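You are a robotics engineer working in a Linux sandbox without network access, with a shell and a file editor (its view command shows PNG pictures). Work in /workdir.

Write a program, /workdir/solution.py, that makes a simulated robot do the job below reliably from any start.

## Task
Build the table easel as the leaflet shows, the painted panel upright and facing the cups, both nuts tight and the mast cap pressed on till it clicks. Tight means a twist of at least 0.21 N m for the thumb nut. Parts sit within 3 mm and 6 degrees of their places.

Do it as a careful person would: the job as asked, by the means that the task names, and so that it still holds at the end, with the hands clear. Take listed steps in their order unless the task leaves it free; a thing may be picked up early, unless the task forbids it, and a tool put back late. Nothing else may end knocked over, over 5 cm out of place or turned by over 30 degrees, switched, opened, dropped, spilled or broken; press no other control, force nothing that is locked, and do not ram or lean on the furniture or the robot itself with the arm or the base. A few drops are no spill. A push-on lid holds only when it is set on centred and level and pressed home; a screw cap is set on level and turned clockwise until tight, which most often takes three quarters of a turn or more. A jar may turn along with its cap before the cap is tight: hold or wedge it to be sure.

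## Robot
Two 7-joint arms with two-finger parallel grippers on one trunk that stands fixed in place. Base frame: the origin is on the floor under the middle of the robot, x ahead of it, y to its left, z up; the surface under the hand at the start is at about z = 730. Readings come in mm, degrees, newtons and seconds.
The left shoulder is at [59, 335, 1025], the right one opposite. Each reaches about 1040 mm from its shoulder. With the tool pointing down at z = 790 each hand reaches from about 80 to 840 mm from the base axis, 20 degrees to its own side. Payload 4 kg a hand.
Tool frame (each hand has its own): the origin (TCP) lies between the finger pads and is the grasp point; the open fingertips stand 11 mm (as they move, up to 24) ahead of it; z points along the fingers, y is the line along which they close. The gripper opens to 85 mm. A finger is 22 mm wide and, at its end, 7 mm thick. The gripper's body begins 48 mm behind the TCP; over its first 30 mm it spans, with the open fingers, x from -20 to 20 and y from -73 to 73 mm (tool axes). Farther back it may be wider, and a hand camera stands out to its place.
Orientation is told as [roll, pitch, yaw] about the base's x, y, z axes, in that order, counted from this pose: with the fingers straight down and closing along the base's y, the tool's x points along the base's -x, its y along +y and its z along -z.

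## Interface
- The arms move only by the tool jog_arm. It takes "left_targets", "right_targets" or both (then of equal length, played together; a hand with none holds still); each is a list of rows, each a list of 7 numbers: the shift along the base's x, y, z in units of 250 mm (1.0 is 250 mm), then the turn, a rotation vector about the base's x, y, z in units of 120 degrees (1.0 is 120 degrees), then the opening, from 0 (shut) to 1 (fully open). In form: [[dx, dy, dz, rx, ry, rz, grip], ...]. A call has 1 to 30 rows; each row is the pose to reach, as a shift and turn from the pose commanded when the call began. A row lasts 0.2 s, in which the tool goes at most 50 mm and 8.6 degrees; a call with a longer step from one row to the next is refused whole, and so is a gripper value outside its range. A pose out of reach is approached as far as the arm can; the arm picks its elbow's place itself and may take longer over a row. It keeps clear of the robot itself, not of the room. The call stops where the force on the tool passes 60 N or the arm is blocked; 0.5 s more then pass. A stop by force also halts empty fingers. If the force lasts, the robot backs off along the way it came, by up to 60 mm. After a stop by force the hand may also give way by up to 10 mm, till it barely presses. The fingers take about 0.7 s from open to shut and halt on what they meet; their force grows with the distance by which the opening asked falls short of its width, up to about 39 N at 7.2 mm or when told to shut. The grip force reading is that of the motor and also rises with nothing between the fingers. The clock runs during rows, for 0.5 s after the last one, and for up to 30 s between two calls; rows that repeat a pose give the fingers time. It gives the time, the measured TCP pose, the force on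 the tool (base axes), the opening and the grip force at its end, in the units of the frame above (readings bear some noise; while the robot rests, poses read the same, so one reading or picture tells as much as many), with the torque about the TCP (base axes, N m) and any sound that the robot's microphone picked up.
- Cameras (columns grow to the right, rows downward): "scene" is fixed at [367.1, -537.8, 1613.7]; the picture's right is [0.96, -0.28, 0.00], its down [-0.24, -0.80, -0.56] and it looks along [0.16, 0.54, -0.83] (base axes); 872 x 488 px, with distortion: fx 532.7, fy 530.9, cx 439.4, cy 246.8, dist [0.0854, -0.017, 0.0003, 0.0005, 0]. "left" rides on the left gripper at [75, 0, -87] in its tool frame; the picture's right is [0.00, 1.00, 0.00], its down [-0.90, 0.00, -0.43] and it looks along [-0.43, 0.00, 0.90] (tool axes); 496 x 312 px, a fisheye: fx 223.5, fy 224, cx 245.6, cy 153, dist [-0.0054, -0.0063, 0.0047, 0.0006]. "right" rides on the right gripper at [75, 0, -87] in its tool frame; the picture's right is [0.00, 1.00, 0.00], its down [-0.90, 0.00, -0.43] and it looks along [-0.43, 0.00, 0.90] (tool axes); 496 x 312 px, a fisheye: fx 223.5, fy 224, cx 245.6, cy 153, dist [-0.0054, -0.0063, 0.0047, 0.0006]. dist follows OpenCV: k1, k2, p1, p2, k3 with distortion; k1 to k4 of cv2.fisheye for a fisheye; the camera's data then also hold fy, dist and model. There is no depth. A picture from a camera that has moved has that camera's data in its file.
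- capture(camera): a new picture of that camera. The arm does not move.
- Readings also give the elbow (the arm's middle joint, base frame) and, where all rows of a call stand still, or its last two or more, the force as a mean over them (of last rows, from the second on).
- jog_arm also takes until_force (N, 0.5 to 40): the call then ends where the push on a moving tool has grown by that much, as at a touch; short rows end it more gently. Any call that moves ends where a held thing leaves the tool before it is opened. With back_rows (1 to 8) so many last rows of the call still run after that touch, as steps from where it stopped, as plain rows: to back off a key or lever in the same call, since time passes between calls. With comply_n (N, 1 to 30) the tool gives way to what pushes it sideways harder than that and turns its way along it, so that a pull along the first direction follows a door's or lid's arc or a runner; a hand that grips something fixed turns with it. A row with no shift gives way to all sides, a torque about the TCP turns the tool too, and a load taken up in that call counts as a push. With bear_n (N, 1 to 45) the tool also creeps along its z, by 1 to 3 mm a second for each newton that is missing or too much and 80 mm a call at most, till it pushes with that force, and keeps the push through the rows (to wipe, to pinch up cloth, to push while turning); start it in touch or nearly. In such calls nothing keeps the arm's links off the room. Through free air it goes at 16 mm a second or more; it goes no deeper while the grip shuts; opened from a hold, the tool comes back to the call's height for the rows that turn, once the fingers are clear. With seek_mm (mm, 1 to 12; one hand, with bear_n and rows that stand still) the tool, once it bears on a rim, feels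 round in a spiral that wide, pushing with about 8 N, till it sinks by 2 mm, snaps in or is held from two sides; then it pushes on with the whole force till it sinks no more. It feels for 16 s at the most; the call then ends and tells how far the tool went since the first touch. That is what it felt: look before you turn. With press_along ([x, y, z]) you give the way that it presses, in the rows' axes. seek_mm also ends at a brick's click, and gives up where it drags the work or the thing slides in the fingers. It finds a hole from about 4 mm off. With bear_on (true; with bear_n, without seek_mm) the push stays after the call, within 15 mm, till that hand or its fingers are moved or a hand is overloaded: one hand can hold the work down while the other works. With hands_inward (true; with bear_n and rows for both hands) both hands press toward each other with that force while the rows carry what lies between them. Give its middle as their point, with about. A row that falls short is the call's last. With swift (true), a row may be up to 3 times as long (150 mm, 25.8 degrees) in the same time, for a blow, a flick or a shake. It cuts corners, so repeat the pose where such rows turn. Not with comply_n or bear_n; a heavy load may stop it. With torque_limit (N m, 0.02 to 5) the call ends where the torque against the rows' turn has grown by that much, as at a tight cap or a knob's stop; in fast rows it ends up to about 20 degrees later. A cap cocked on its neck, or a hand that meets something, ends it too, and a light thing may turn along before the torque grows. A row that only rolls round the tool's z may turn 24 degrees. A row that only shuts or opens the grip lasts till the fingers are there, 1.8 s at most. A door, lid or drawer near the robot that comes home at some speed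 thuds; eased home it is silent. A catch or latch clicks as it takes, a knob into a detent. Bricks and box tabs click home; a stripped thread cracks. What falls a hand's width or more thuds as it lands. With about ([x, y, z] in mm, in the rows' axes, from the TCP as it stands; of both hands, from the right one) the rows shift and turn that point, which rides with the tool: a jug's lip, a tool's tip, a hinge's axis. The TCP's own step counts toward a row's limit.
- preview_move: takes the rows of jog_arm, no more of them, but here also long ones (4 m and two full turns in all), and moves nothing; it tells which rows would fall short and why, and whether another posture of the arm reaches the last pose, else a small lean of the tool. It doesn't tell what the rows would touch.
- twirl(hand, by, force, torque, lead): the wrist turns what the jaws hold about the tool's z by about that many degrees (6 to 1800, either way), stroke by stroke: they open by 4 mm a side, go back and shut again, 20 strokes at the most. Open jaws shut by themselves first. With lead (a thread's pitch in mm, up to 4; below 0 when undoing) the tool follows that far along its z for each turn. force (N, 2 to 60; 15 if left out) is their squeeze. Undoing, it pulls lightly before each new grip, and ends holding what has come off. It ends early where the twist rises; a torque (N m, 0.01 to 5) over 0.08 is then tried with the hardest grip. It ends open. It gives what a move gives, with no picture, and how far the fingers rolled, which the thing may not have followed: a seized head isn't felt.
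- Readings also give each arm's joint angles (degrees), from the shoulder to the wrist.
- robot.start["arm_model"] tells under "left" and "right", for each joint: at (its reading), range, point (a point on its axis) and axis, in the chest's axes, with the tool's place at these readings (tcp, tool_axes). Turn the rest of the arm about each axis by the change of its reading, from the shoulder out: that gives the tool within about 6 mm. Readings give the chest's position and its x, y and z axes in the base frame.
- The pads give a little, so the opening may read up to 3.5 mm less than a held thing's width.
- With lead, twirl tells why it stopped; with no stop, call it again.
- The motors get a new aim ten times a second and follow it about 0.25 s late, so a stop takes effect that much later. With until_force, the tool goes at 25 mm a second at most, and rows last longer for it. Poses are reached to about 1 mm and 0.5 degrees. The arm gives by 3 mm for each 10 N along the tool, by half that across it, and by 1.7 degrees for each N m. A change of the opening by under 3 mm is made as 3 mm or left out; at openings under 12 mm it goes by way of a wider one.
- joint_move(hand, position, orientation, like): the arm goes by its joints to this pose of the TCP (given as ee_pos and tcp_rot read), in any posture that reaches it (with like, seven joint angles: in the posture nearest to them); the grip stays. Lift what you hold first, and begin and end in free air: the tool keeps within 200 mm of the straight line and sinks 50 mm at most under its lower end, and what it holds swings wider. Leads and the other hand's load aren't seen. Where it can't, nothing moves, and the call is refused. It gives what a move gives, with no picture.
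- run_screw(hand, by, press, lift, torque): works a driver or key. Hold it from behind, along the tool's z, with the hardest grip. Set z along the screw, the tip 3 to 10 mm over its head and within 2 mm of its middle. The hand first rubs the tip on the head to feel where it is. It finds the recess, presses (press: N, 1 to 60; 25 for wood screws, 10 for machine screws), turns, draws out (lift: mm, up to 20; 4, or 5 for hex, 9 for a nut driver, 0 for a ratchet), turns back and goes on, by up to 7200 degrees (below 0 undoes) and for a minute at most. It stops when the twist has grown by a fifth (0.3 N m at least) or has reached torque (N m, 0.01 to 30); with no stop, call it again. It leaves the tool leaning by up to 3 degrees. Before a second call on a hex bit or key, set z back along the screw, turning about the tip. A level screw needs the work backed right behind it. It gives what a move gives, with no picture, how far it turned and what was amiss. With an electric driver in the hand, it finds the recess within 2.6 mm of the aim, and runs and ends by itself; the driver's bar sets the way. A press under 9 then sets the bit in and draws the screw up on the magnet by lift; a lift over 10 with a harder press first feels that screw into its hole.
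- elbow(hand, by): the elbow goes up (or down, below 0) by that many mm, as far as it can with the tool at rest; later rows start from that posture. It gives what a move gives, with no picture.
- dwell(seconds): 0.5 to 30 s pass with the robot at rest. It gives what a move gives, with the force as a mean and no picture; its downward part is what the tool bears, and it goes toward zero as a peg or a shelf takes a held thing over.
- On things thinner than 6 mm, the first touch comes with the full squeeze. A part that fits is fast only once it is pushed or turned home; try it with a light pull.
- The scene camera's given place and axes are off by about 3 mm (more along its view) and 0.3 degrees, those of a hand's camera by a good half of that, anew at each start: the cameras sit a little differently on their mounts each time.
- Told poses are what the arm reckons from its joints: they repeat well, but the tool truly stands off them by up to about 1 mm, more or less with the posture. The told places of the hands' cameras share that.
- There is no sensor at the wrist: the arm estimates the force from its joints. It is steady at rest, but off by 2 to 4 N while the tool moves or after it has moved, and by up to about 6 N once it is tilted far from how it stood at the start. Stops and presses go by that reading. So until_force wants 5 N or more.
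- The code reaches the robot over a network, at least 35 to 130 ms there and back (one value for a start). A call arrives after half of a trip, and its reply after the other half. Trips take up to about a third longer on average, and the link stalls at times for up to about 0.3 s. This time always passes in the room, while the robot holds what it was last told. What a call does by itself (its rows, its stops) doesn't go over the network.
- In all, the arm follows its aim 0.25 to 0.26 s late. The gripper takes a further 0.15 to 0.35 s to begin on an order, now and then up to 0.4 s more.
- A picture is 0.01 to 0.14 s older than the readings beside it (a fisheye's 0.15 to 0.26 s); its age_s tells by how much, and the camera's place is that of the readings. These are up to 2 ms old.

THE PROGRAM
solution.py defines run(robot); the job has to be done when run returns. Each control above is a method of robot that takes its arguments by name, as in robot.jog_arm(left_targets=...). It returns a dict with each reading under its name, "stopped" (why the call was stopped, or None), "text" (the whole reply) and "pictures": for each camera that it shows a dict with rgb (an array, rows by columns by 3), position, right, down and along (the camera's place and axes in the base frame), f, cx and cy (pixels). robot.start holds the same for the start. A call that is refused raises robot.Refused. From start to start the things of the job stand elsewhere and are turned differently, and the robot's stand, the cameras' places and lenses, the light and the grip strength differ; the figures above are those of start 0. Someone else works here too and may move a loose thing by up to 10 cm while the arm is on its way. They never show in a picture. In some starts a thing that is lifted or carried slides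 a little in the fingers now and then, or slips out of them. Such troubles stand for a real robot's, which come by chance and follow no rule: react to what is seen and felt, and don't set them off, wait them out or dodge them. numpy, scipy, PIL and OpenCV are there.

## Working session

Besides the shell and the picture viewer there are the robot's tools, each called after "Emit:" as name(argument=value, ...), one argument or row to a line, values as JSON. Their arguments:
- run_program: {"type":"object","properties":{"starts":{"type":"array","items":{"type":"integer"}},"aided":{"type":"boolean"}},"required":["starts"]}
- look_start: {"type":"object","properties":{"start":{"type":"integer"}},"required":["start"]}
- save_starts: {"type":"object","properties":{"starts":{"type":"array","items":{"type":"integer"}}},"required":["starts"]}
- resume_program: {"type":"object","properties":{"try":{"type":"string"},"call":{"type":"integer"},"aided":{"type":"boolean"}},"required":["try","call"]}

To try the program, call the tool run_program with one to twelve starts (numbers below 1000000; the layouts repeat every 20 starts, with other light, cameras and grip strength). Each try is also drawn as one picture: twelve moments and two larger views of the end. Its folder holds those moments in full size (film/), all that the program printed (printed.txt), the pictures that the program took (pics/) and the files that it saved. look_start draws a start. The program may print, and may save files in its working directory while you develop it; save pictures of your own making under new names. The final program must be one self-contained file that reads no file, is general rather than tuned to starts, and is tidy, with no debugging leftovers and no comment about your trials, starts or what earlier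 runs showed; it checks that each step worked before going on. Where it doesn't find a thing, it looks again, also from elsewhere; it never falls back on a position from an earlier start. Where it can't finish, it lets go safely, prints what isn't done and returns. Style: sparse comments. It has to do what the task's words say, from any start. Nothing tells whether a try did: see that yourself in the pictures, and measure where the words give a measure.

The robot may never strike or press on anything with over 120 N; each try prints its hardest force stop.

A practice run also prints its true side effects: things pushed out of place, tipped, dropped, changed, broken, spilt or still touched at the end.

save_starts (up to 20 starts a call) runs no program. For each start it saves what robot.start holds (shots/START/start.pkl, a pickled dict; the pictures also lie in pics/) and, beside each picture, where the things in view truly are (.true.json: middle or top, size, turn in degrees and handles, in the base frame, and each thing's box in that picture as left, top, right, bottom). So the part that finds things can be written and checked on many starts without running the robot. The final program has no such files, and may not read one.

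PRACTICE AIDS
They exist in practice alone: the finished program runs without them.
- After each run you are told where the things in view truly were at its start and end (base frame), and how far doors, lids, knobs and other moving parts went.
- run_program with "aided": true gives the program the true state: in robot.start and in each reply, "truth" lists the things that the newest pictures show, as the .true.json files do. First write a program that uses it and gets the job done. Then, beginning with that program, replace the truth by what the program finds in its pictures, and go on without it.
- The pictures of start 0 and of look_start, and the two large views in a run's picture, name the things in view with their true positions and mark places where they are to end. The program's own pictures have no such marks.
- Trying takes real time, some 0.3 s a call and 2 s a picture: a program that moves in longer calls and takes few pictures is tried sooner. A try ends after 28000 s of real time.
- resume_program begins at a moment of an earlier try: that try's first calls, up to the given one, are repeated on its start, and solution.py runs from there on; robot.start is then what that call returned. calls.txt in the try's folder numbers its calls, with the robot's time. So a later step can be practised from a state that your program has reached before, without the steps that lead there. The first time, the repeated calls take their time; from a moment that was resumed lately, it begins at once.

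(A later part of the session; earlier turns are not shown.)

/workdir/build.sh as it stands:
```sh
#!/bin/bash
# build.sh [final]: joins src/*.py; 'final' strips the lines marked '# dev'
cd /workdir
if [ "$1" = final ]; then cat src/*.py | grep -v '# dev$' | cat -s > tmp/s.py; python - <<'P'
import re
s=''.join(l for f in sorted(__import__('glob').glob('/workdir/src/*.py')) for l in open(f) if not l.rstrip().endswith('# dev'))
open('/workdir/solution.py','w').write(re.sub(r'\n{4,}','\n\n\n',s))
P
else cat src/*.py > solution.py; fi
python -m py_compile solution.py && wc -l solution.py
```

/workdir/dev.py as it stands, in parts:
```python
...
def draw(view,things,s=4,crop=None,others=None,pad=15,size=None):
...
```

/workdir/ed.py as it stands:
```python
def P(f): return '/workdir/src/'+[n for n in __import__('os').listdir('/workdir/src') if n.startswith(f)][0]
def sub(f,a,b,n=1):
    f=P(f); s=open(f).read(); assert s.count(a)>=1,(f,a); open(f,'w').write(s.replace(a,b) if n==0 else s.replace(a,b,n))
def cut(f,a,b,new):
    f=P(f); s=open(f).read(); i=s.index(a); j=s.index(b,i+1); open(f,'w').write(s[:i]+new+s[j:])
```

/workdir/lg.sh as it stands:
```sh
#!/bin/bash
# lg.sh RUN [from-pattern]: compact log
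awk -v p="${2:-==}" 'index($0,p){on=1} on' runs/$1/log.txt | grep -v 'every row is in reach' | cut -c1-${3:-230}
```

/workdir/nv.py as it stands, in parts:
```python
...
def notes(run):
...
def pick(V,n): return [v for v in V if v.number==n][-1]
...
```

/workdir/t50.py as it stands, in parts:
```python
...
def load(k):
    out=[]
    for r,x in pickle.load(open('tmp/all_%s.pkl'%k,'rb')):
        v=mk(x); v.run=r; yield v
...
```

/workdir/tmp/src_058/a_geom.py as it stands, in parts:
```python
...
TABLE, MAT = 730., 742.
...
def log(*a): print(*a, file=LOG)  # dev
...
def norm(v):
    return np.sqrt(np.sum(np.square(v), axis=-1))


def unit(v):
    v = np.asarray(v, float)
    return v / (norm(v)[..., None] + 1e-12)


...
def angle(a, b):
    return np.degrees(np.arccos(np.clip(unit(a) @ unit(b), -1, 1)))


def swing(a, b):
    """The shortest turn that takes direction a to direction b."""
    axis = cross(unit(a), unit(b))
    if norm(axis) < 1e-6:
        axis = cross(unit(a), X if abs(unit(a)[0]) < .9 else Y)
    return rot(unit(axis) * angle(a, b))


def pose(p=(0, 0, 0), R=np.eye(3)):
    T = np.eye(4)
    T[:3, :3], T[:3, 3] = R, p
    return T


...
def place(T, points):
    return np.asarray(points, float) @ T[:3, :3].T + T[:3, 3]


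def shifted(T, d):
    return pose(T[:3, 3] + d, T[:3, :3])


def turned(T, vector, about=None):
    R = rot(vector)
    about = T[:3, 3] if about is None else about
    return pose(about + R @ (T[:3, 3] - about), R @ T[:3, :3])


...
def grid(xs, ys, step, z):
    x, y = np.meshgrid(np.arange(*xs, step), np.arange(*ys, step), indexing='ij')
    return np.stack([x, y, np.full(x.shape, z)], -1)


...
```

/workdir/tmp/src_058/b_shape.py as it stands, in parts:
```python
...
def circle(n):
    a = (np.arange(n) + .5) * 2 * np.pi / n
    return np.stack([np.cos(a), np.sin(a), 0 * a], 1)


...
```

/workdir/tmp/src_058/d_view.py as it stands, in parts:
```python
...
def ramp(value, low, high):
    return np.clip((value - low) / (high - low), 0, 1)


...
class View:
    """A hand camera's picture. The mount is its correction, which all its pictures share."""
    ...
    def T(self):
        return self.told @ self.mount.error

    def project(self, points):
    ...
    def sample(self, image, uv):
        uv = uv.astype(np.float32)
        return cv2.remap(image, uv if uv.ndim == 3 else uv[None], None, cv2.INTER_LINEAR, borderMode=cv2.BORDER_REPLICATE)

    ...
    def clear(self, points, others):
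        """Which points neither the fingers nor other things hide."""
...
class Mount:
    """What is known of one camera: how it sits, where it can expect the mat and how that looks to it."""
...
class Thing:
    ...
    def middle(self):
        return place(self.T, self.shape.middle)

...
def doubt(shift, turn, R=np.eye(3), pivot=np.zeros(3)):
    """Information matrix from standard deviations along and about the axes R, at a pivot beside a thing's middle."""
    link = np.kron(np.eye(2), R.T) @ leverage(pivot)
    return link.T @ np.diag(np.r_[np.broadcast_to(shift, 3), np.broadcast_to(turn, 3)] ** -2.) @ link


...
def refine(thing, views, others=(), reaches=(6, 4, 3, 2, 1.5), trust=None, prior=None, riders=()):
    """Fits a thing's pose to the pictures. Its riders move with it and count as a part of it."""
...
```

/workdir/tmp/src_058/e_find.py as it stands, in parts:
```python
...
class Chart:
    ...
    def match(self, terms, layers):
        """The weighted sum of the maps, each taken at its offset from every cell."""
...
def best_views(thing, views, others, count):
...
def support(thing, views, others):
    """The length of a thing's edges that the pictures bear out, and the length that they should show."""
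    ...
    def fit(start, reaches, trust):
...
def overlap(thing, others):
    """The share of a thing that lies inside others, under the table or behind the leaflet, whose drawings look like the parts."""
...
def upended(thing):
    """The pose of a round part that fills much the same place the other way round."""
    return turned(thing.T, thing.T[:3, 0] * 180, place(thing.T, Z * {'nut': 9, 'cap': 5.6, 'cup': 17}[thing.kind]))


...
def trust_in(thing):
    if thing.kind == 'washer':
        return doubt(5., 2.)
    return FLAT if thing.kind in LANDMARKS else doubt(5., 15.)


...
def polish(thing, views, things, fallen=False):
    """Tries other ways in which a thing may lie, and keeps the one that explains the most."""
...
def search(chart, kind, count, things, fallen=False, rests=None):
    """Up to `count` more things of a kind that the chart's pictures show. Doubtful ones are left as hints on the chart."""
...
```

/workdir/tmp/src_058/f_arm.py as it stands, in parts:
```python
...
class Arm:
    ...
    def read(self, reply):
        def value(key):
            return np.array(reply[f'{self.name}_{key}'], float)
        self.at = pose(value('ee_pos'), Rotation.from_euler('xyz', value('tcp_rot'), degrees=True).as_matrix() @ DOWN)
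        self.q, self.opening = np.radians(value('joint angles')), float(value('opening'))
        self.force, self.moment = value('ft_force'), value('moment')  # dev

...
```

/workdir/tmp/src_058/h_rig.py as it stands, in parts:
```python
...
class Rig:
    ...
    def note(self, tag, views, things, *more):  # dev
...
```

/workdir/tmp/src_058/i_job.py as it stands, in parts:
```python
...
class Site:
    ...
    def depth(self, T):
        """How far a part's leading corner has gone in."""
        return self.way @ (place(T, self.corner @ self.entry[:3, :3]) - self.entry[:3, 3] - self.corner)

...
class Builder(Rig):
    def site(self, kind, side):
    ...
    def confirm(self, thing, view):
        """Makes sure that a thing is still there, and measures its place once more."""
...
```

```bash
cd /workdir; cat > t82.py <<'E'
from nv import *
V=notes('058_start152')
vs=[pick(V,n) for n in (127,128,129)]
t=vs[-1].focus[0]; others=[x for x in vs[-1].things if x is not t]
def worth(fit,views):
    s,d=support(fit,views,others); return round(s-.4*d,1),round(s),round(d),round(overlap(fit,others),2)
print('cur',t.middle,t.T[:3,2],worth(t,vs))
best=[]
for c in (3,5.6,8,10,11):
    tw=Thing('cap',turned(t.T,t.T[:3,0]*180,place(t.T,Z*c)))
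    refine(tw,vs,others,(3,2,1.5),trust_in(tw))
    print(c,tw.middle,tw.T[:3,2],worth(tw,vs)); best.append((worth(tw,vs),c,tw))
tw=max(best)[2]
ims=[draw(v,[x],crop=[t],others=others,pad=12,size=260) for x in (t,tw) for v in vs]
cv2.imwrite('tmp/a.png',np.hstack([cv2.resize(i,(260,260)) for i in ims]))
ev=[pick(V,n) for n in (121,122,123,124,125,126)]
ev=best_views(t,ev,others,2); print([v.number for v in ev])
print(worth(t,ev),worth(tw,ev))
E
python t82.py
```

```text
cur [300.79 230.31 741.17] [-0.93 -0.38 -0.06] (33.7, 207, 433, 0.0)
3 [315.75 236.28 742.68] [0.93 0.34 0.13] (-49.3, 86, 339, 0.0)
5.6 [311.61 234.84 741.96] [0.92 0.38 0.05] (-31.4, 110, 354, 0.0)
8 [305.32 232.24 741.31] [ 0.92  0.39 -0.02] (121.6, 275, 383, 0.0)
10 [303.8  231.66 741.31] [0.92 0.39 0.06] (43.4, 184, 351, 0.0)
11 [301.05 230.49 741.27] [0.92 0.38 0.1 ] (-26.4, 132, 397, 0.0)
[121, 122]
(29.0, 80, 127, 0.0) (28.4, 56, 70, 0.0)
```

```bash
cd /workdir; cat > /tmp/e.py <<'E'
from ed import sub
sub('e',"{'nut': 9, 'cap': 5.6, 'cup': 17}","{'nut': 9, 'cap': 8, 'cup': 17}")
sub('e',"""        twin = Thing(thing.kind, upended(best))
        refine(twin, views, others, (3, 2, 1.5), trust_in(twin))
        best = max(best, twin, key=worth)
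""","""        twins = [Thing(thing.kind, upended(best) @ pose(Z * d)) for d in (-4.5, 0, 4.5)]
        for twin in twins:
            refine(twin, views, others, (3, 2, 1.5), trust_in(twin))
        best = max(best, *twins, key=worth)
""")
E
cp /tmp/e.py e_tmp.py; python e_tmp.py; rm e_tmp.py; ./build.sh; grep -n upended src/*.py; head -20 dev.py
cat > t83.py <<'E'
from nv import *
import glob,re
kind=sys.argv[1]
for d in sorted(glob.glob('runs/0[2-5]*_start*')):
    run=d[5:]
    if int(run[:3])<28 or not os.path.exists(d+'/notes.pkl') or not os.path.exists(d+'/log.txt'): continue
    L=open(d+'/log.txt').read().split('\n'); V=None
    for i,l in enumerate(L):
        m=re.match(r'\d+ inspect #\[(.*)\] '+kind+' ',l)
        if not m or not m[1]: continue
        ns=[int(x) for x in m[1].split(',')]
        if V is None:
            V=[]
            with open(d+'/notes.pkl','rb') as f:
                while True:
                    try: V.append(pickle.load(f))
                    except EOFError: break
        def view(n):
            q=[x for x in V if x['n']==n and x['tag']=='inspect']
            q=q[0] if n==ns[-1] else q[-1]
            focal,centre,bend,told,err,grey=q['cam']; mm=Mount(); mm.grey=grey
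            pic=dict(rgb=cv2.imdecode(q['png'],1),f=focal[0],fy=focal[1],cx=centre[0],cy=centre[1],dist=bend,position=told[:3,3],right=told[:3,0],down=told[:3,1],along=told[:3,2])
            v=View(pic,q['tool'],q['width'],mm); mm.error=err; mm.grey=v.grey=grey
            v.things=[Thing(k,T) for k,T,_ in q['things']]; v.focus=[t for t,x in zip(v.things,q['things']) if x[2]]
            return v
        q=[x for x in V if x['n']==ns[-1] and x['tag']=='inspect'][0]
        T=[T for k,T,f in q['things'] if f][0]
        if T[2,2]>.3: continue
        vs=[view(n) for n in ns]; t=vs[-1].focus[0]; others=[x for x in vs[-1].things if x is not t]
        def worth(fit):
            s,dd=support(fit,vs,others); return round(s-.4*dd)
        tw=[Thing(kind,upended(t)@pose(Z*k)) for k in (-4.5,0,4.5)]
        for x in tw: refine(x,vs,others,(3,2,1.5),trust_in(x))
        nxt=next((x for x in L[i+1:] if re.search(r'misfit|done #|left the tool|stage #',x)),'')[:30]
        print(run,ns,round(angle(t.T[:3,2],Z)),worth(t),[worth(x) for x in tw],'FLIP' if max(map(worth,tw))>worth(t) else '',nxt,flush=True)
E
timeout 560 python t83.py cap
```

```text
2873 solution.py
src/e_find.py:214:def upended(thing):
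src/e_find.py:295:        twins = [Thing(thing.kind, upended(best) @ pose(Z * d)) for d in (-4.5, 0, 4.5)]
src/e_find.py:300:        best.T = upended(best)
src/i_job.py:275:            thing.T = upended(thing)
import glob,pickle,sys,time,os
os.environ.setdefault('OPENBLAS_NUM_THREADS','1')
exec(''.join(open(f).read() for f in sorted(glob.glob('/workdir/src/*.py'))))
np.set_printoptions(precision=2,suppress=True,linewidth=190)
CAM=pose(EYE,np.array([[0,1,0],[-.9037,0,-.4281],[-.4281,0,.9037]]).T)
def views_of(path):
    P=pickle.load(open(path,'rb')); M={'left':Mount(),'right':Mount()}; out=[]; fs={}
    names=sorted(glob.glob(os.path.dirname(path)+'/pics/*.png'))[-len(P):]
    for c,name in zip(P,names+[None]*99):
        if c['model']!='fisheye': out.append(None); continue
        if 'hands' in c: h=c['cam']; p,R,w=c['hands'][h]; tool=pose(p,R)
        else:
            h='left' if 'left' in name else 'right'; w=85
            tool=pose(c['position'],np.array([c[k] for k in ('right','down','along')]).T)@inv(CAM)
        v=View(c,tool,w,M[h]); v.truth=c.get('truth'); v.hand=h; v.hands=c.get('hands'); out.append(v)
    return out
def survey(n): return views_of(glob.glob(f'/workdir/runs/01[23]_start{n}/pics.pkl')[0])
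def draw(view,things,s=4,crop=None,others=None,pad=15,size=None):
    uv=np.concatenate([view.project(place(t.T,t.shape.hull)) for t in (crop or things)])
    x0,y0=np.maximum(uv.min(0)-pad,0).astype(int); x1,y1=np.minimum(uv.max(0)+pad,[496,312]).astype(int)
028_start83 [103, 104] 93 87 [-31, 31, 7]  986 done #[109] cap m0.57 [ 0.
028_start87 [124, 125] 90 22 [-53, 32, -2] FLIP 1198 done #[131] cap m0.76 [ 0
028_start87 [124, 125, 126] 94 51 [-61, 17, -35]  1198 done #[131] cap m0.76 [ 0
028_start88 [117, 118] 90 35 [-9, 27, -14]  1049 done #[124] cap m0.63 [-0
028_start88 [117, 118, 119] 90 46 [-48, 13, -9]  1049 done #[124] cap m0.63 [-0
028_start90 [112, 113] 90 25 [13, 23, 6]  1062 done #[119] cap m0.63 [-0
028_start90 [112, 113, 114] 90 14 [-11, 9, -29]  1062 done #[119] cap m0.63 [-0
030_start103 [113, 114] 90 71 [8, 21, -34]  1099 done #[119] cap m0.64 [ 0
030_start92 [122, 123] 90 53 [-30, -13, -33]  1063 done #[128] cap m0.65 [-0
030_start93 [103, 104] 90 92 [-22, -6, -25]  945 done #[109] cap m0.53 [-0.
037_start110 [130, 131] 90 73 [-7, 53, 10]  misfit
037_start110 [191, 192] 90 86 [10, 43, 12]  1836 done #[199] cap m0.76 [0.
037_start112 [108, 109] 90 71 [20, 52, 18]  993 done #[114] cap m0.59 [-0.
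037_start113 [106, 107] 90 1 [-18, 2, -16] FLIP 966 done #[113] cap m0.56 [-0.
037_start113 [106, 107, 108] 90 32 [-80, -9, -75]  966 done #[113] cap m0.56 [-0.
040_start123 [120, 121] 90 72 [-41, 42, -2]  1083 done #[126] cap m0.61 [ 0
040_start127 [112, 113] 90 19 [-19, 50, 1] FLIP 1049 done #[119] cap m0.71 [ 0
040_start127 [112, 113, 114] 90 57 [-45, 8, -33]  1049 done #[119] cap m0.71 [ 0
054_start130 [127, 128] 79 65 [26, 39, 22]  1160 done #[133] cap m0.46 [ 0
054_start132 [107, 108] 90 116 [14, 55, 17]  1017 done #[113] cap m0.59 [-0
054_start133 [108, 109] 90 62 [-6, 14, -28]  1020 done #[114] cap m0.62 [ 0
054_start136 [126] 180 39 [20, 34, 29]  1222 done #[139] cap m0.49 [ 1
058_start152 [110, 111] 90 54 [9, 10, 14]     STOP stopped in row 13 (lef
058_start152 [116, 117] 180 59 [-5, 38, 49]     STOP stopped in row 17 (lef
058_start152 [116, 117, 118] 180 129 [-16, 69, 79]     STOP stopped in row 17 (lef
058_start152 [127, 128] 90 21 [33, 65, -37] FLIP misfit
058_start152 [127, 128, 129] 93 34 [-15, 122, -24] FLIP misfit
058_start163 [113, 114] 90 56 [-25, 17, -5]  1048 done #[119] cap m0.64 [-0
```

```bash
cd /workdir; sed -n 1,110p src/d_view.py | grep -n -B1 -A8 "self.image\b.*=\|def sample\|def likeness" | head -70
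cat > t84.py <<'E'
from nv import *
import glob,re
out=[]
def mk(q):
    focal,centre,bend,told,err,grey=q['cam']; mm=Mount(); mm.grey=grey
    pic=dict(rgb=cv2.imdecode(q['png'],1),f=focal[0],fy=focal[1],cx=centre[0],cy=centre[1],dist=bend,position=told[:3,3],right=told[:3,0],down=told[:3,1],along=told[:3,2])
    v=View(pic,q['tool'],q['width'],mm); mm.error=err; mm.grey=v.grey=grey
    v.things=[Thing(k,T) for k,T,_ in q['things']]; v.focus=[t for t,x in zip(v.things,q['things']) if x[2]]; v.number=q['n']; v.tag=q['tag']
    return v
if __name__=='__main__':
  for d in sorted(glob.glob('runs/0[2-5]*_start*')):
    run=d[5:]
    if run[:3] not in ('028','030','037','040','054','058') or not os.path.exists(d+'/notes.pkl'): continue
    with open(d+'/notes.pkl','rb') as f:
        while True:
            try: q=pickle.load(f)
            except EOFError: break
            if any(k=='cap' and x for k,T,x in q['things']) and q['tag'] in ('take','inspect','sight','stage','done'): out.append((run,q))
  pickle.dump(out,open('tmp/caps.pkl','wb')); print(len(out))
E
python t84.py
```

```text
70-        mix = np.array([[.33, .8, .6], [.33, 0, -1.2], [.33, -.8, .6]], np.float32)
71:        self.image = self.rgb.astype(np.float32) @ mix
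72-        self.grey, self.white = self.mat_colour(), max(np.quantile(self.rgb[..., 1], .9995), 230)
73-
74-    @property
75-    def T(self):
76-        return self.told @ self.mount.error
77-
78-    def project(self, points):
79-        T = self.T
--
90-
91:    def sample(self, image, uv):
92-        uv = uv.astype(np.float32)
93-        return cv2.remap(image, uv if uv.ndim == 3 else uv[None], None, cv2.INTER_LINEAR, borderMode=cv2.BORDER_REPLICATE)
94-
95-    def mat_colour(self):
96-        points, greys = self.mount.patch, self.mount.greys
97-        uv = self.project(points)
98-        uv = uv[self.shows(uv) & self.clear(points, ())]
99-        if len(uv) > 30:
--
108-
109:    def likeness(self, colours, uv):
110-        rgb = self.sample(self.rgb, uv).reshape(*uv.shape[:-1], 3)
526
```

```bash
cd /workdir; cat > t85.py <<'E'
from t84 import *
D=pickle.load(open('tmp/caps.pkl','rb')); ims=[]; S=110
for run,q in D:
    if q['tag']!='take': continue
    v=mk(q); t=v.focus[0]; others=[x for x in v.things if x is not t]
    def worth(fit):
        s,dd=support(fit,[v],others); return round(s-.4*dd)
    cur=Thing('cap',t.T); refine(cur,[v],others,(3,2,1.5),doubt(1.5,4.))
    tw=[Thing('cap',upended(t)@pose(Z*k)) for k in (-4.5,0,4.5)]
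    for x in tw: refine(x,[v],others,(3,2,1.5),doubt(1.5,4.))
    facing=unit(v.T[:3,3]-t.middle)@t.T[:3,2]
    (x,y),=v.project(t.middle[None]); r=int(t.shape.radius*1.4*224/norm(t.middle-v.T[:3,3]))
    im=cv2.resize(cv2.getRectSubPix(v.rgb,(2*r,2*r),(float(x),float(y))),(S,S),interpolation=cv2.INTER_CUBIC)[...,::-1].copy()
    cv2.putText(im,'%s %.1f'%(run[9:],facing),(2,11),0,.38,(0,0,255),1); cv2.putText(im,'%d / %d'%(worth(cur),max(map(worth,tw))),(2,S-3),0,.4,(0,255,0),1); ims.append(im)
C=13
while len(ims)%C: ims.append(ims[0]*0)
cv2.imwrite('tmp/a.png',np.vstack([np.hstack(ims[i:i+C]) for i in range(0,len(ims),C)]))
E
python t85.py
```

```text
(no output)
```

View /workdir/tmp/a.png

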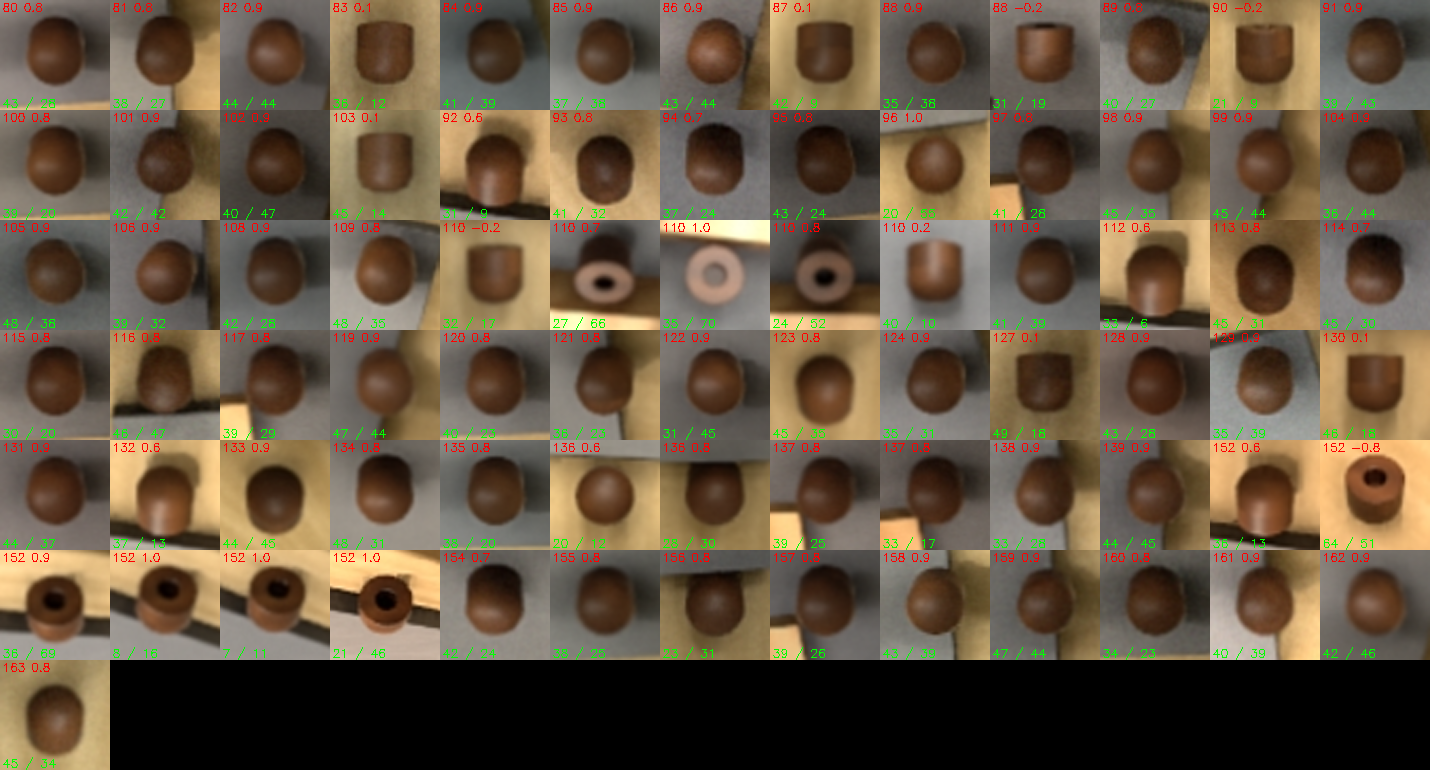

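```bash
cd /workdir; grep -n -A8 "^def grid\|^def swing" src/a_geom.py; cat > t86.py <<'E'
from t84 import *
def hollow(cap, view):
    radii = np.arange(.5, 6.6, 1.)
    points = grid((-8, 9), (-8, 9), 1, 0.).reshape(-1, 1, 3) + (circle(12)[:, None] * radii[:, None]).reshape(-1, 3)
    uv = view.project(cap.middle + points @ swing(Z, view.T[:3, 3] - cap.middle).T)
    light = np.log(view.sample(view.image, uv)[..., 0] + 10).reshape(-1, 12, len(radii))
    return (light - np.minimum.accumulate(light, 2)).max(2).min(1).max()
D=pickle.load(open('tmp/caps.pkl','rb')); R=[]; S=100; seen=set()
for run,q in D:
    if (run,q['n']) in seen: continue
    seen.add((run,q['n']))
    v=mk(q); t=[x for x in v.focus if x.kind=='cap'][0]
    facing=unit(v.T[:3,3]-t.middle)@t.T[:3,2]; h=hollow(t,v)
    (x,y),=v.project(t.middle[None]); r=int(t.shape.radius*1.4*224/norm(t.middle-v.T[:3,3]))
    im=cv2.resize(cv2.getRectSubPix(v.rgb,(2*r,2*r),(float(x),float(y))),(S,S),interpolation=cv2.INTER_CUBIC)[...,::-1].copy()
    cv2.putText(im,'%s %.1f %s'%(run[9:],facing,q['tag'][:2]),(2,11),0,.38,(0,0,255),1); cv2.putText(im,'%.2f'%h,(2,S-3),0,.4,(0,255,0),1); R.append((h,im))
R.sort(key=lambda r:-r[0]); print(len(R),np.round([r[0] for r in R[::10]],2))
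ims=[r[1] for r in R[:75]]; C=15
cv2.imwrite('tmp/a.png',np.vstack([np.hstack(ims[i:i+C]) for i in range(0,len(ims),C)]))
E
python t86.py
```

```text
51:def swing(a, b):
52-    """The shortest turn that takes direction a to direction b."""
53-    axis = cross(unit(a), unit(b))
54-    if norm(axis) < 1e-6:
55-        axis = cross(unit(a), X if abs(unit(a)[0]) < .9 else Y)
56-    return rot(unit(axis) * angle(a, b))
57-
58-
59-def pose(p=(0, 0, 0), R=np.eye(3)):
--
94:def grid(xs, ys, step, z):
95-    x, y = np.meshgrid(np.arange(*xs, step), np.arange(*ys, step), indexing='ij')
96-    return np.stack([x, y, np.full(x.shape, z)], -1)
97-
98-
99-def between(A, B, mm=48., degrees=8.2):
100-    """Evenly spaced poses after A up to B."""
101-    d, r = B[:3, 3] - A[:3, 3], rotvec(B[:3, :3] @ A[:3, :3].T)
102-    n = int(max(1, np.ceil(norm(d) / mm), np.ceil(norm(r) / degrees)))
487 [2.06 1.57 1.43 1.25 1.15 0.94 0.74 0.69 0.63 0.58 0.57 0.55 0.52 0.51 0.49 0.47 0.46 0.44 0.42 0.4  0.39 0.37 0.34 0.3  0.28 0.23 0.2  0.19 0.17 0.17 0.16 0.16 0.15 0.15 0.14 0.14 0.13
 0.13 0.12 0.12 0.11 0.1  0.1  0.09 0.09 0.08 0.08 0.07 0.06]
```

View /workdir/tmp/a.png

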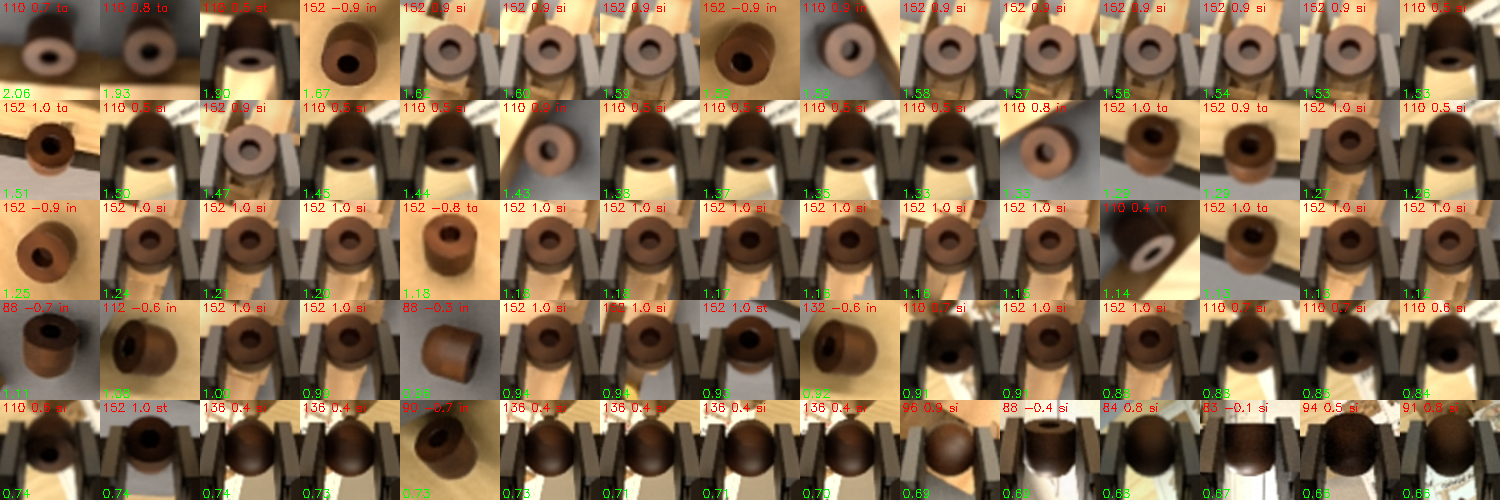

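```bash
cd /workdir; sed -i "s/if (run,q\['n'\]) in seen: continue/if (run,q['n']) in seen or q['tag'] not in ('take','inspect'): continue/; s/R.append((h,im))/R.append((h+5*(facing<-.35),im))/" t86.py; python t86.py
```

```text
212 [6.67 5.11 1.14 0.42 0.23 0.2  0.18 0.17 0.16 0.16 0.15 0.14 0.13 0.13 0.12 0.11 0.1  0.09 0.09 0.08 0.07 0.04]
```

View /workdir/tmp/a.png

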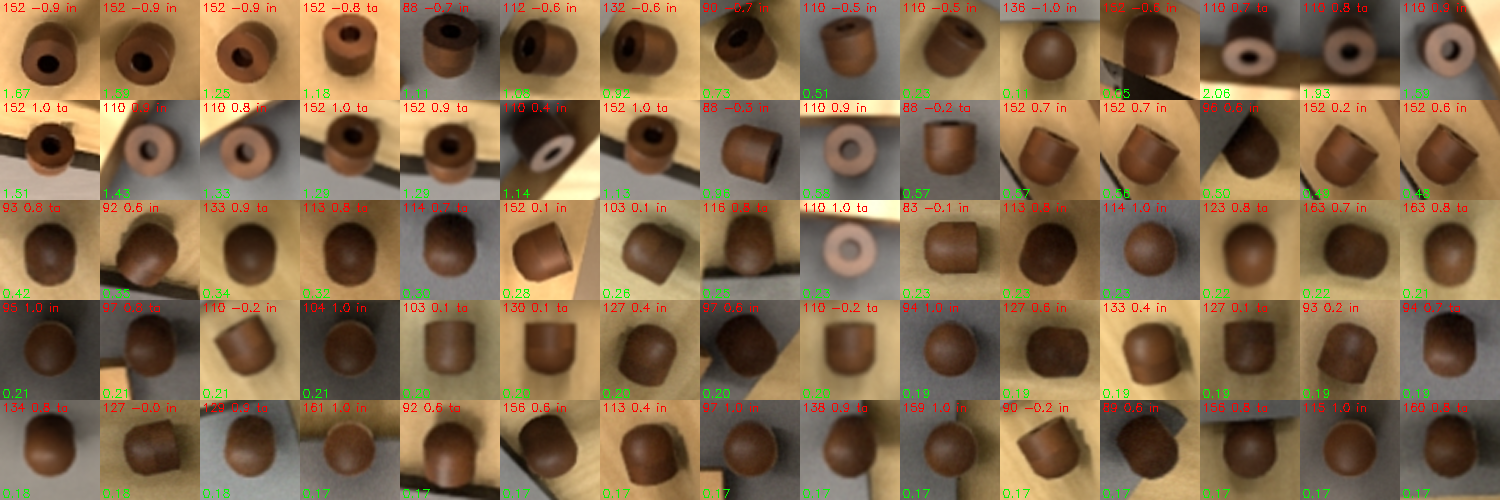

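```bash
cd /workdir; cat > e_tmp.py <<'E'
from ed import sub
sub('e','''def variants(thing, fallen):''','''def hollowness(cap, views):
    """Like openness, for the cap's hole: a spot darker than all round it, unless the light falls straight in."""
    total, radii = 0., np.arange(.5, 7)
    rays = grid((-8, 9), (-8, 9), 1, 0.).reshape(-1, 1, 3) + (circle(12)[:, None] * radii[:, None]).reshape(-1, 3)
    for view in views:
        toward = view.T[:3, 3] - cap.middle
        if norm(toward) < 240 and view.clear(cap.middle[None], ()).all():
            uv = view.project(cap.middle + rays @ swing(Z, toward).T)
            light = np.log(view.sample(view.image, uv)[..., 0] + 10).reshape(len(rays), 12, -1)
            darkness, facing = (light - np.minimum.accumulate(light, 2)).max(2).min(1).max(), -unit(toward) @ cap.T[:3, 2]
            total += np.sign(facing) * ramp(abs(facing), .35, .7) * np.clip((darkness - .5) / .4, -.5, 1)
    return total


def variants(thing, fallen):''')
sub('e','''        return (shown - .4 * due) * (1 - 3 * overlap(fit, others))
''','''        return (shown - .4 * due) * (1 - 3 * overlap(fit, others)) + (40 * min(hollowness(fit, views), 0) if fit.kind == 'cap' else 0)
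'''.replace('40 *','80 *'))
sub('i','''"""A cup turns out to lie the other way round."""''','''"""A cup or the cap turns out to lie the other way round."""''')
sub('i','''        was = thing.T  # dev
        thing.T = seen.T
''','''        if thing.kind == 'cap' and hollowness(seen, [view]) < -.6:
            self.note('reversed', [view], [thing])  # dev
            thing.T, thing.views, thing.fallen, thing.checked = upended(seen), [view], True, False
            raise Reversed
        was = thing.T  # dev
        thing.T = seen.T
''')
sub('i','''        """Sets the held part down where it came from or, failing that, on the open mat."""''','''        """Sets the held part down where it came from or, if that is off the mat or fails, on the open mat."""''')
sub('i','''        for final in (shifted(arm.source, spot - foot) for spot in spots):
''','''        if foot[2] < MAT - 6:
            spots.append(spots.pop(0))
        for final in (shifted(arm.source, spot - foot) for spot in spots):
''')
E
python e_tmp.py; rm e_tmp.py; ./build.sh; grep -n "^MAT\|TABLE *[,=]" src/*.py | head -3; bash lg.sh 058_start153 "plan ('rail'" 200 | head -24; for d in runs/0{28,30,37,40,54,58}_start*; do awk "/plan \('rail'/{on=1} /plan \('washer'/{on=0} on" $d/log.txt | grep "home" | tail -1 | awk '{printf "%s ", $4}'; done
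```

```text
2893 solution.py
src/a_geom.py:14:TABLE, MAT = 730., 742.
plan ('rail', 0) left w26 [ 0.  0. 11.] c5.2 (z[ 0.3  0.  -1. ] x[-1.  -0.1 -0.3] s525) (z[-0.  -0.3 -1. ] x[ 0.   1.  -0.3] s656) [40 40]
230 take #[45] rail m0.91 [ 0.3  0.2  0.  -0.1  0.   0. ]
   grip 25.8 26 [ 0.01  0.69 -0.6  -0.02  0.17  0.08] [ 0.11  0.59 -0.5 ]
   slip? 0.58 0.21 [-0.1 -3.   1.8  0.4 -0.2 -0. ]
246 sight #[47] rail m0.54 upright m0.00 upright m0.00 hold [-0.1 -0.1 -0.2 -0.   0.5  0. ] site [-0.8  0.1  0.   0.   0.   0.2]
   slip? 0.79 0.40 [-0.  -2.9  1.5  0.1 -0.1 -0. ]
248 sight #[48] rail m0.57 upright m0.00 upright m0.30 hold [0.2 0.  0.1 0.  0.2 0. ] site [ 0.1  0.2 -0.   0.   0.   0.1]
   caught 1.5 [0.3 0.9 4.4]
   caught 1.4 [ 0.1 -0.4  3.6]
   slip? 0.88 0.47 [-0.  -3.   1.6  0.  -0.1  0. ]
257 sight #[49] rail m0.58 upright m0.00 upright m0.40 hold [ 0.  0.  0. -0.  0. -0.] site [ 0.2 -0.1  0.   0.   0.   0.1]
   caught 1.4 [ 0.8 -0.5  4. ]
   home True left 26.0 off [-0.4  0.7  0. ] [ 1.3 -0.1  2.3] [-0.14  0.4   0.01]
   home True left 26.1 off [0.8 0.3 0. ] [1.3 1.1 0.9] [-0.45  0.48  0.05]
   shown base 352 879
270 done #[50] rail m0.02 [0. 0. 0. 0. 0. 0.]
   shown base 683 1370
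   moved rail -114 -39 785 1 [ 0.6 -0.1  0.1 -0.1 -0.3  0.6]
273 again #[51] rail m0.19 0.12843386581430988
284 again #[52] rail m0.17 0.15370982557950316
rail (0.61, 0.68, 629, 113, 787, 36, True) (0.31, 0.61, 597, 99, 785, 42, False) (0.2, 0.62, 609, 113, 773, 44, False)
289 recover #[53, 54] rail m0.65
   unwound left [ 10.  22.  53.  77. 163. -89. -19.] [-43.  20. -28.  75.   9.  87. 136.] 14.7s (0.2999999999999545, 0.14142134726637196)
315 inspect #[55, 56] rail m0.50
0.8 0.6 2.5 0.7 0.2 1.1 1.1 1.5 0.5 0.7 0.8 0.1 0.5 0.3 0.2 2.6 0.9 0.7 0.2 1.3 0.5 0.2 0.3 0.2 1.8 -0.7 0.6 0.6 0.1 0.6 0.9 0.1 0.4 0.8 -0.1 0.1 0.6 -0.1 0.4 0.6 0.4 0.4 1.4 0.3 0.6 0.2 1.0 0.6 0.0 0.0 0.4 0.1 1.5 -0.4 1.1 -0.0 0.9 0.2 0.4 26.1 0.4 0.7 0.5 0.5 0.5 0.7 1.0 1.1 0.2 0.3 
```

```bash
cd /workdir; cat > t87.py <<'E'
from t84 import *
D=pickle.load(open('tmp/caps.pkl','rb')); groups={}
for run,q in D:
    if q['tag']=='inspect':
        T=[T for k,T,f in q['things'] if f][0]; groups.setdefault((run,T.tobytes()),[]).append(q)
    if q['tag']=='take':
        v=mk(q); h=hollowness(v.focus[0],[v])
        if h<0: print('take',run,q['n'],round(h,2))
for (run,_),qs in groups.items():
    vs=[mk(q) for q in qs]; t=vs[-1].focus[0]; z=t.T[:3,2].copy(); m=t.middle.copy(); h=hollowness(t,vs); t0=time.time()
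    fallen=z[2]<.9 or run[-3:] in('110','152')
    polish(t,vs,vs[-1].things,fallen)
    if angle(z,t.T[:3,2])>6 or h<0 or norm(m-t.middle)>1.5: print(run,[v.number for v in vs],round(angle(z,Z)),'h %.2f'%h,'-> turned',round(angle(z,t.T[:3,2])),(t.middle-m).round(1),'h %.2f'%hollowness(t,vs),'%.1fs'%(time.time()-t0),flush=True)
print(len(groups))
E
timeout 560 python t87.py
```

```text
take 037_start110 151 -0.94
take 037_start110 181 -1.0
take 058_start152 130 -1.0
take 058_start152 145 -1.0
take 058_start152 160 -1.0
take 058_start152 175 -1.0
028_start80 [123] 0 h 0.50 -> turned 7 [-0.6 -0.2  2.6] h 0.50 0.5s
028_start81 [104] 2 h 0.50 -> turned 8 [-0.1  0.3  0.9] h 0.50 0.5s
028_start86 [110] 0 h 0.50 -> turned 22 [-1.3  0.5  4.3] h 0.50 0.5s
028_start86 [110, 111] 3 h 0.88 -> turned 3 [ 0.2  0.2 -2.2] h 0.95 0.7s
028_start87 [124, 125] 90 h 0.33 -> turned 3 [-1.  -1.1  2.3] h 0.39 1.1s
028_start88 [112] 10 h 0.50 -> turned 11 [0.2 0.1 0.9] h 0.50 0.5s
028_start89 [110] 0 h 0.50 -> turned 22 [-0.1  0.   1.4] h 0.50 0.5s
028_start90 [112, 113] 90 h 0.00 -> turned 8 [-0.2  0.7 -0.3] h 0.00 1.4s
028_start91 [107] 0 h 0.50 -> turned 23 [-0.8  0.1  3.4] h 0.50 0.6s
030_start100 [103] 0 h 0.50 -> turned 4 [-1.3 -0.   3.8] h 0.50 0.6s
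030_start101 [106] 3 h 0.50 -> turned 9 [-0.1  0.9  2.8] h 0.50 0.5s
030_start94 [120] 0 h 0.50 -> turned 15 [-0.5  0.3  2.8] h 0.50 0.6s
030_start97 [103] 0 h 0.50 -> turned 90 [ 0.   0.3 -0.4] h 0.00 0.5s
030_start98 [107] 3 h 0.50 -> turned 8 [-0.   0.1  0.1] h 0.50 0.5s
030_start99 [115] 2 h 0.50 -> turned 7 [-0.1  0.1  0.3] h 0.50 0.5s
037_start105 [109] 9 h 0.50 -> turned 10 [-0.5 -0.9  4.4] h 0.50 0.5s
037_start106 [107] 12 h 0.50 -> turned 47 [0.  0.4 0.8] h 0.50 0.4s
037_start106 [107, 108] 10 h 0.75 -> turned 10 [ 0.1  0.4 -1.1] h 0.95 1.0s
037_start108 [116] 0 h 0.50 -> turned 90 [ 0.3  0.4 -0.3] h 0.00 0.4s
037_start109 [140] 7 h 0.50 -> turned 85 [0.2 0.4 0. ] h 0.00 0.6s
037_start110 [130, 131] 90 h -0.19 -> turned 1 [-0.2  0.1 -0. ] h -0.20 0.7s
037_start110 [148, 149] 11 h -2.00 -> turned 169 [ 1.   0.6 -6.6] h 2.00 0.7s
037_start110 [148, 149, 150] 3 h -2.17 -> turned 124 [-0.3 -0.2  1.8] h 0.96 1.1s
037_start110 [163] 3 h -1.00 -> turned 82 [ 1.2 -1.2 -3.6] h 0.00 0.4s
037_start110 [178] 12 h -0.21 -> turned 159 [ 1.9 -1.4 -8.9] h 0.14 0.5s
037_start111 [108] 0 h 0.50 -> turned 84 [0.2 0.1 1.5] h 0.00 0.4s
037_start114 [111] 0 h 0.50 -> turned 15 [-1.1  0.5  4.5] h 0.50 0.3s
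040_start117 [103] 0 h 0.50 -> turned 86 [-0.2  0.1  1.3] h 0.00 0.4s
040_start120 [124] 0 h 0.50 -> turned 10 [-0.4 -0.   1. ] h 0.50 0.3s
040_start121 [109] 6 h 0.50 -> turned 13 [-0.1 -0.1 -0.6] h 0.50 0.3s
040_start122 [122] 0 h 0.50 -> turned 2 [-0.7 -0.8  4.2] h 0.50 0.3s
040_start124 [119] 5 h 0.50 -> turned 9 [0.  0.3 0.8] h 0.50 0.4s
054_start128 [112] 0 h 0.50 -> turned 5 [-0.4 -0.4  3.5] h 0.50 0.4s
054_start128 [112, 113] 3 h 1.00 -> turned 8 [-0.1  0.1 -0.1] h 0.88 0.9s
054_start129 [120] 9 h 0.50 -> turned 99 [-0.1  0.2 -0.7] h 0.00 0.7s
054_start131 [112] 0 h 0.50 -> turned 84 [0.1 0.4 0.5] h 0.00 0.6s
054_start134 [116] 3 h 0.50 -> turned 80 [ 0.1  0.  -1.3] h 0.00 0.7s
054_start135 [140] 0 h 0.50 -> turned 6 [0.  0.1 1.1] h 0.50 0.3s
054_start136 [113] 48 h 0.50 -> turned 56 [-0.4  0.2  3.6] h 0.48 0.4s
054_start136 [126] 180 h -0.50 -> turned 163 [-0.1  0.9  4.5] h 0.50 0.6s
054_start136 [132, 133] 0 h 1.00 -> turned 4 [-0.1 -0.4  2. ] h 1.00 0.7s
054_start137 [109] 0 h 0.50 -> turned 18 [-1.2  0.5  4.4] h 0.50 0.5s
054_start138 [109] 10 h 0.50 -> turned 17 [-0.1  0.1 -0.8] h 0.50 0.4s
058_start152 [127, 128] 90 h 0.00 -> turned 178 [4.9 2.2 0. ] h 0.00 1.0s
058_start152 [127, 128, 129] 93 h -0.30 -> turned 176 [ 4.6  2.1 -0.6] h 0.20 1.2s
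058_start152 [157] 59 h -0.14 -> turned 3 [ 0.1  0.1 -0.7] h -0.09 0.5s
058_start152 [172] 57 h -0.17 -> turned 1 [-0.  -0.  -0.1] h -0.07 0.5s
058_start154 [112] 0 h 0.50 -> turned 19 [-0.6  0.3  2.7] h 0.50 0.4s
058_start155 [107] 0 h 0.50 -> turned 7 [-0.   0.   0.4] h 0.50 0.6s
058_start156 [122] 6 h 0.50 -> turned 13 [-0.4  0.8  3.7] h 0.50 0.6s
058_start157 [108] 0 h 0.50 -> turned 21 [-0.9  0.   2.9] h 0.50 0.5s
058_start158 [112] 6 h 0.50 -> turned 11 [-0.  -0.  -0.5] h 0.50 0.8s
058_start159 [117] 3 h 0.50 -> turned 23 [0.  0.  0.8] h 0.50 0.5s
058_start160 [107] 0 h 0.50 -> turned 5 [-1.8  0.   3.4] h 0.50 0.4s
058_start161 [109] 6 h 0.50 -> turned 8 [-0.3  0.2  1.1] h 0.50 0.4s
109
```

```bash
cd /workdir; cat > e_tmp.py <<'E'
from ed import sub
sub('i','''        # A part that only binds in the fingers sinks home by itself.
        return site.depth(thing.T) > (6.5 if thing.kind == 'panel' else min(6, .4 * length))
''','''        # A part that only binds in the fingers sinks home by itself, the rail once it is past the studs' steps.
        return site.depth(thing.T) > {'panel': 6.5, 'rail': 14}.get(thing.kind, min(6, .4 * length))
''')
E
python e_tmp.py; rm e_tmp.py; ./build.sh; cat trial.py
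cat > t88.py <<'E'
from t84 import *
D=pickle.load(open('tmp/caps.pkl','rb'))
for run,q in D:
    if q['tag']=='take':
        v=mk(q); b=Builder.__new__(Builder); b.things=v.things; b.note=lambda *a:None; t=v.focus[0]; z=t.T[:3,2].copy()
        try: b.confirm(t,v)
        except (Reversed,Astray) as e: print(run,q['n'],type(e).__name__,z,t.T[:3,2])
E
python t88.py | grep -v moved; K=3,2 C=6 S=250 python endv.py 058 152 153 154 155 156 157 158 159 160 161 162 163
```

```text
2893 solution.py
G=globals(); G['G']=G; exec(open('/workdir/devrun.py').read(), G)
n=_START.get(round(robot.start['left_ee_pos'][0],1))
log('start',n)
037_start110 151 Reversed [ 0.03 -0.03  1.  ] [-0.03  0.02 -1.  ]
037_start110 181 Reversed [-0.05 -0.2   0.98] [ 0.04  0.19 -0.98]
058_start152 130 Reversed [-0.93 -0.37 -0.06] [0.93 0.37 0.06]
058_start152 145 Reversed [-0.83 -0.38  0.41] [ 0.83  0.38 -0.41]
058_start152 160 Reversed [-0.73 -0.45  0.52] [ 0.73  0.45 -0.52]
058_start152 175 Reversed [-0.68 -0.51  0.52] [ 0.69  0.51 -0.51]
```

View /workdir/tmp/a.png

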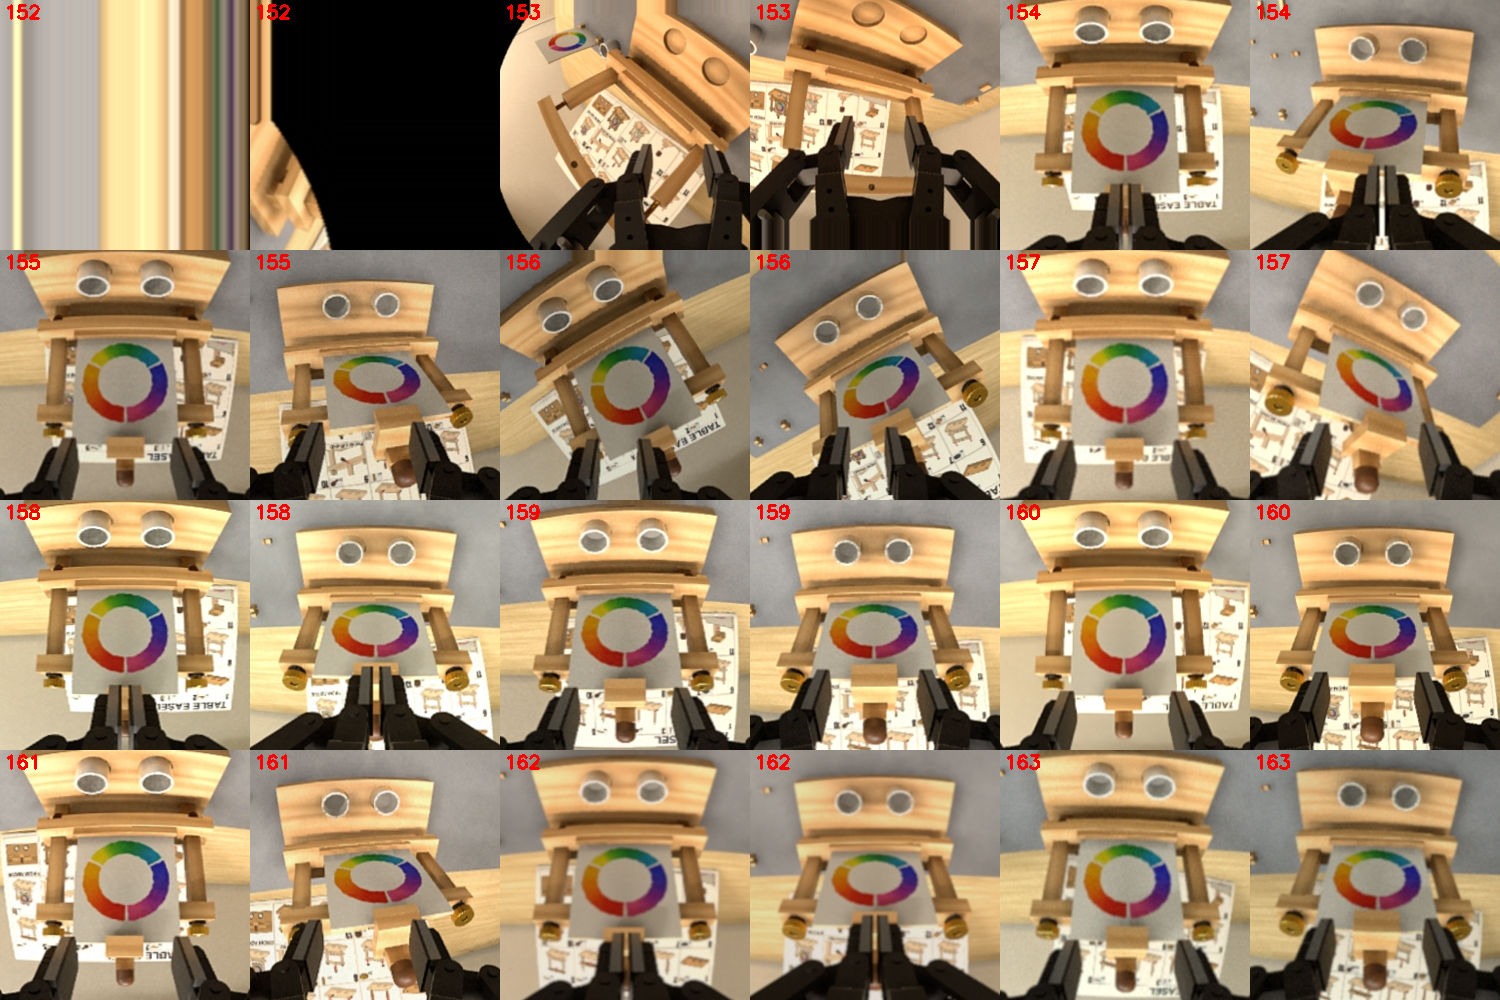

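```bash
cd /workdir; cp -r src tmp/src_059
```

```text
(no output)
```

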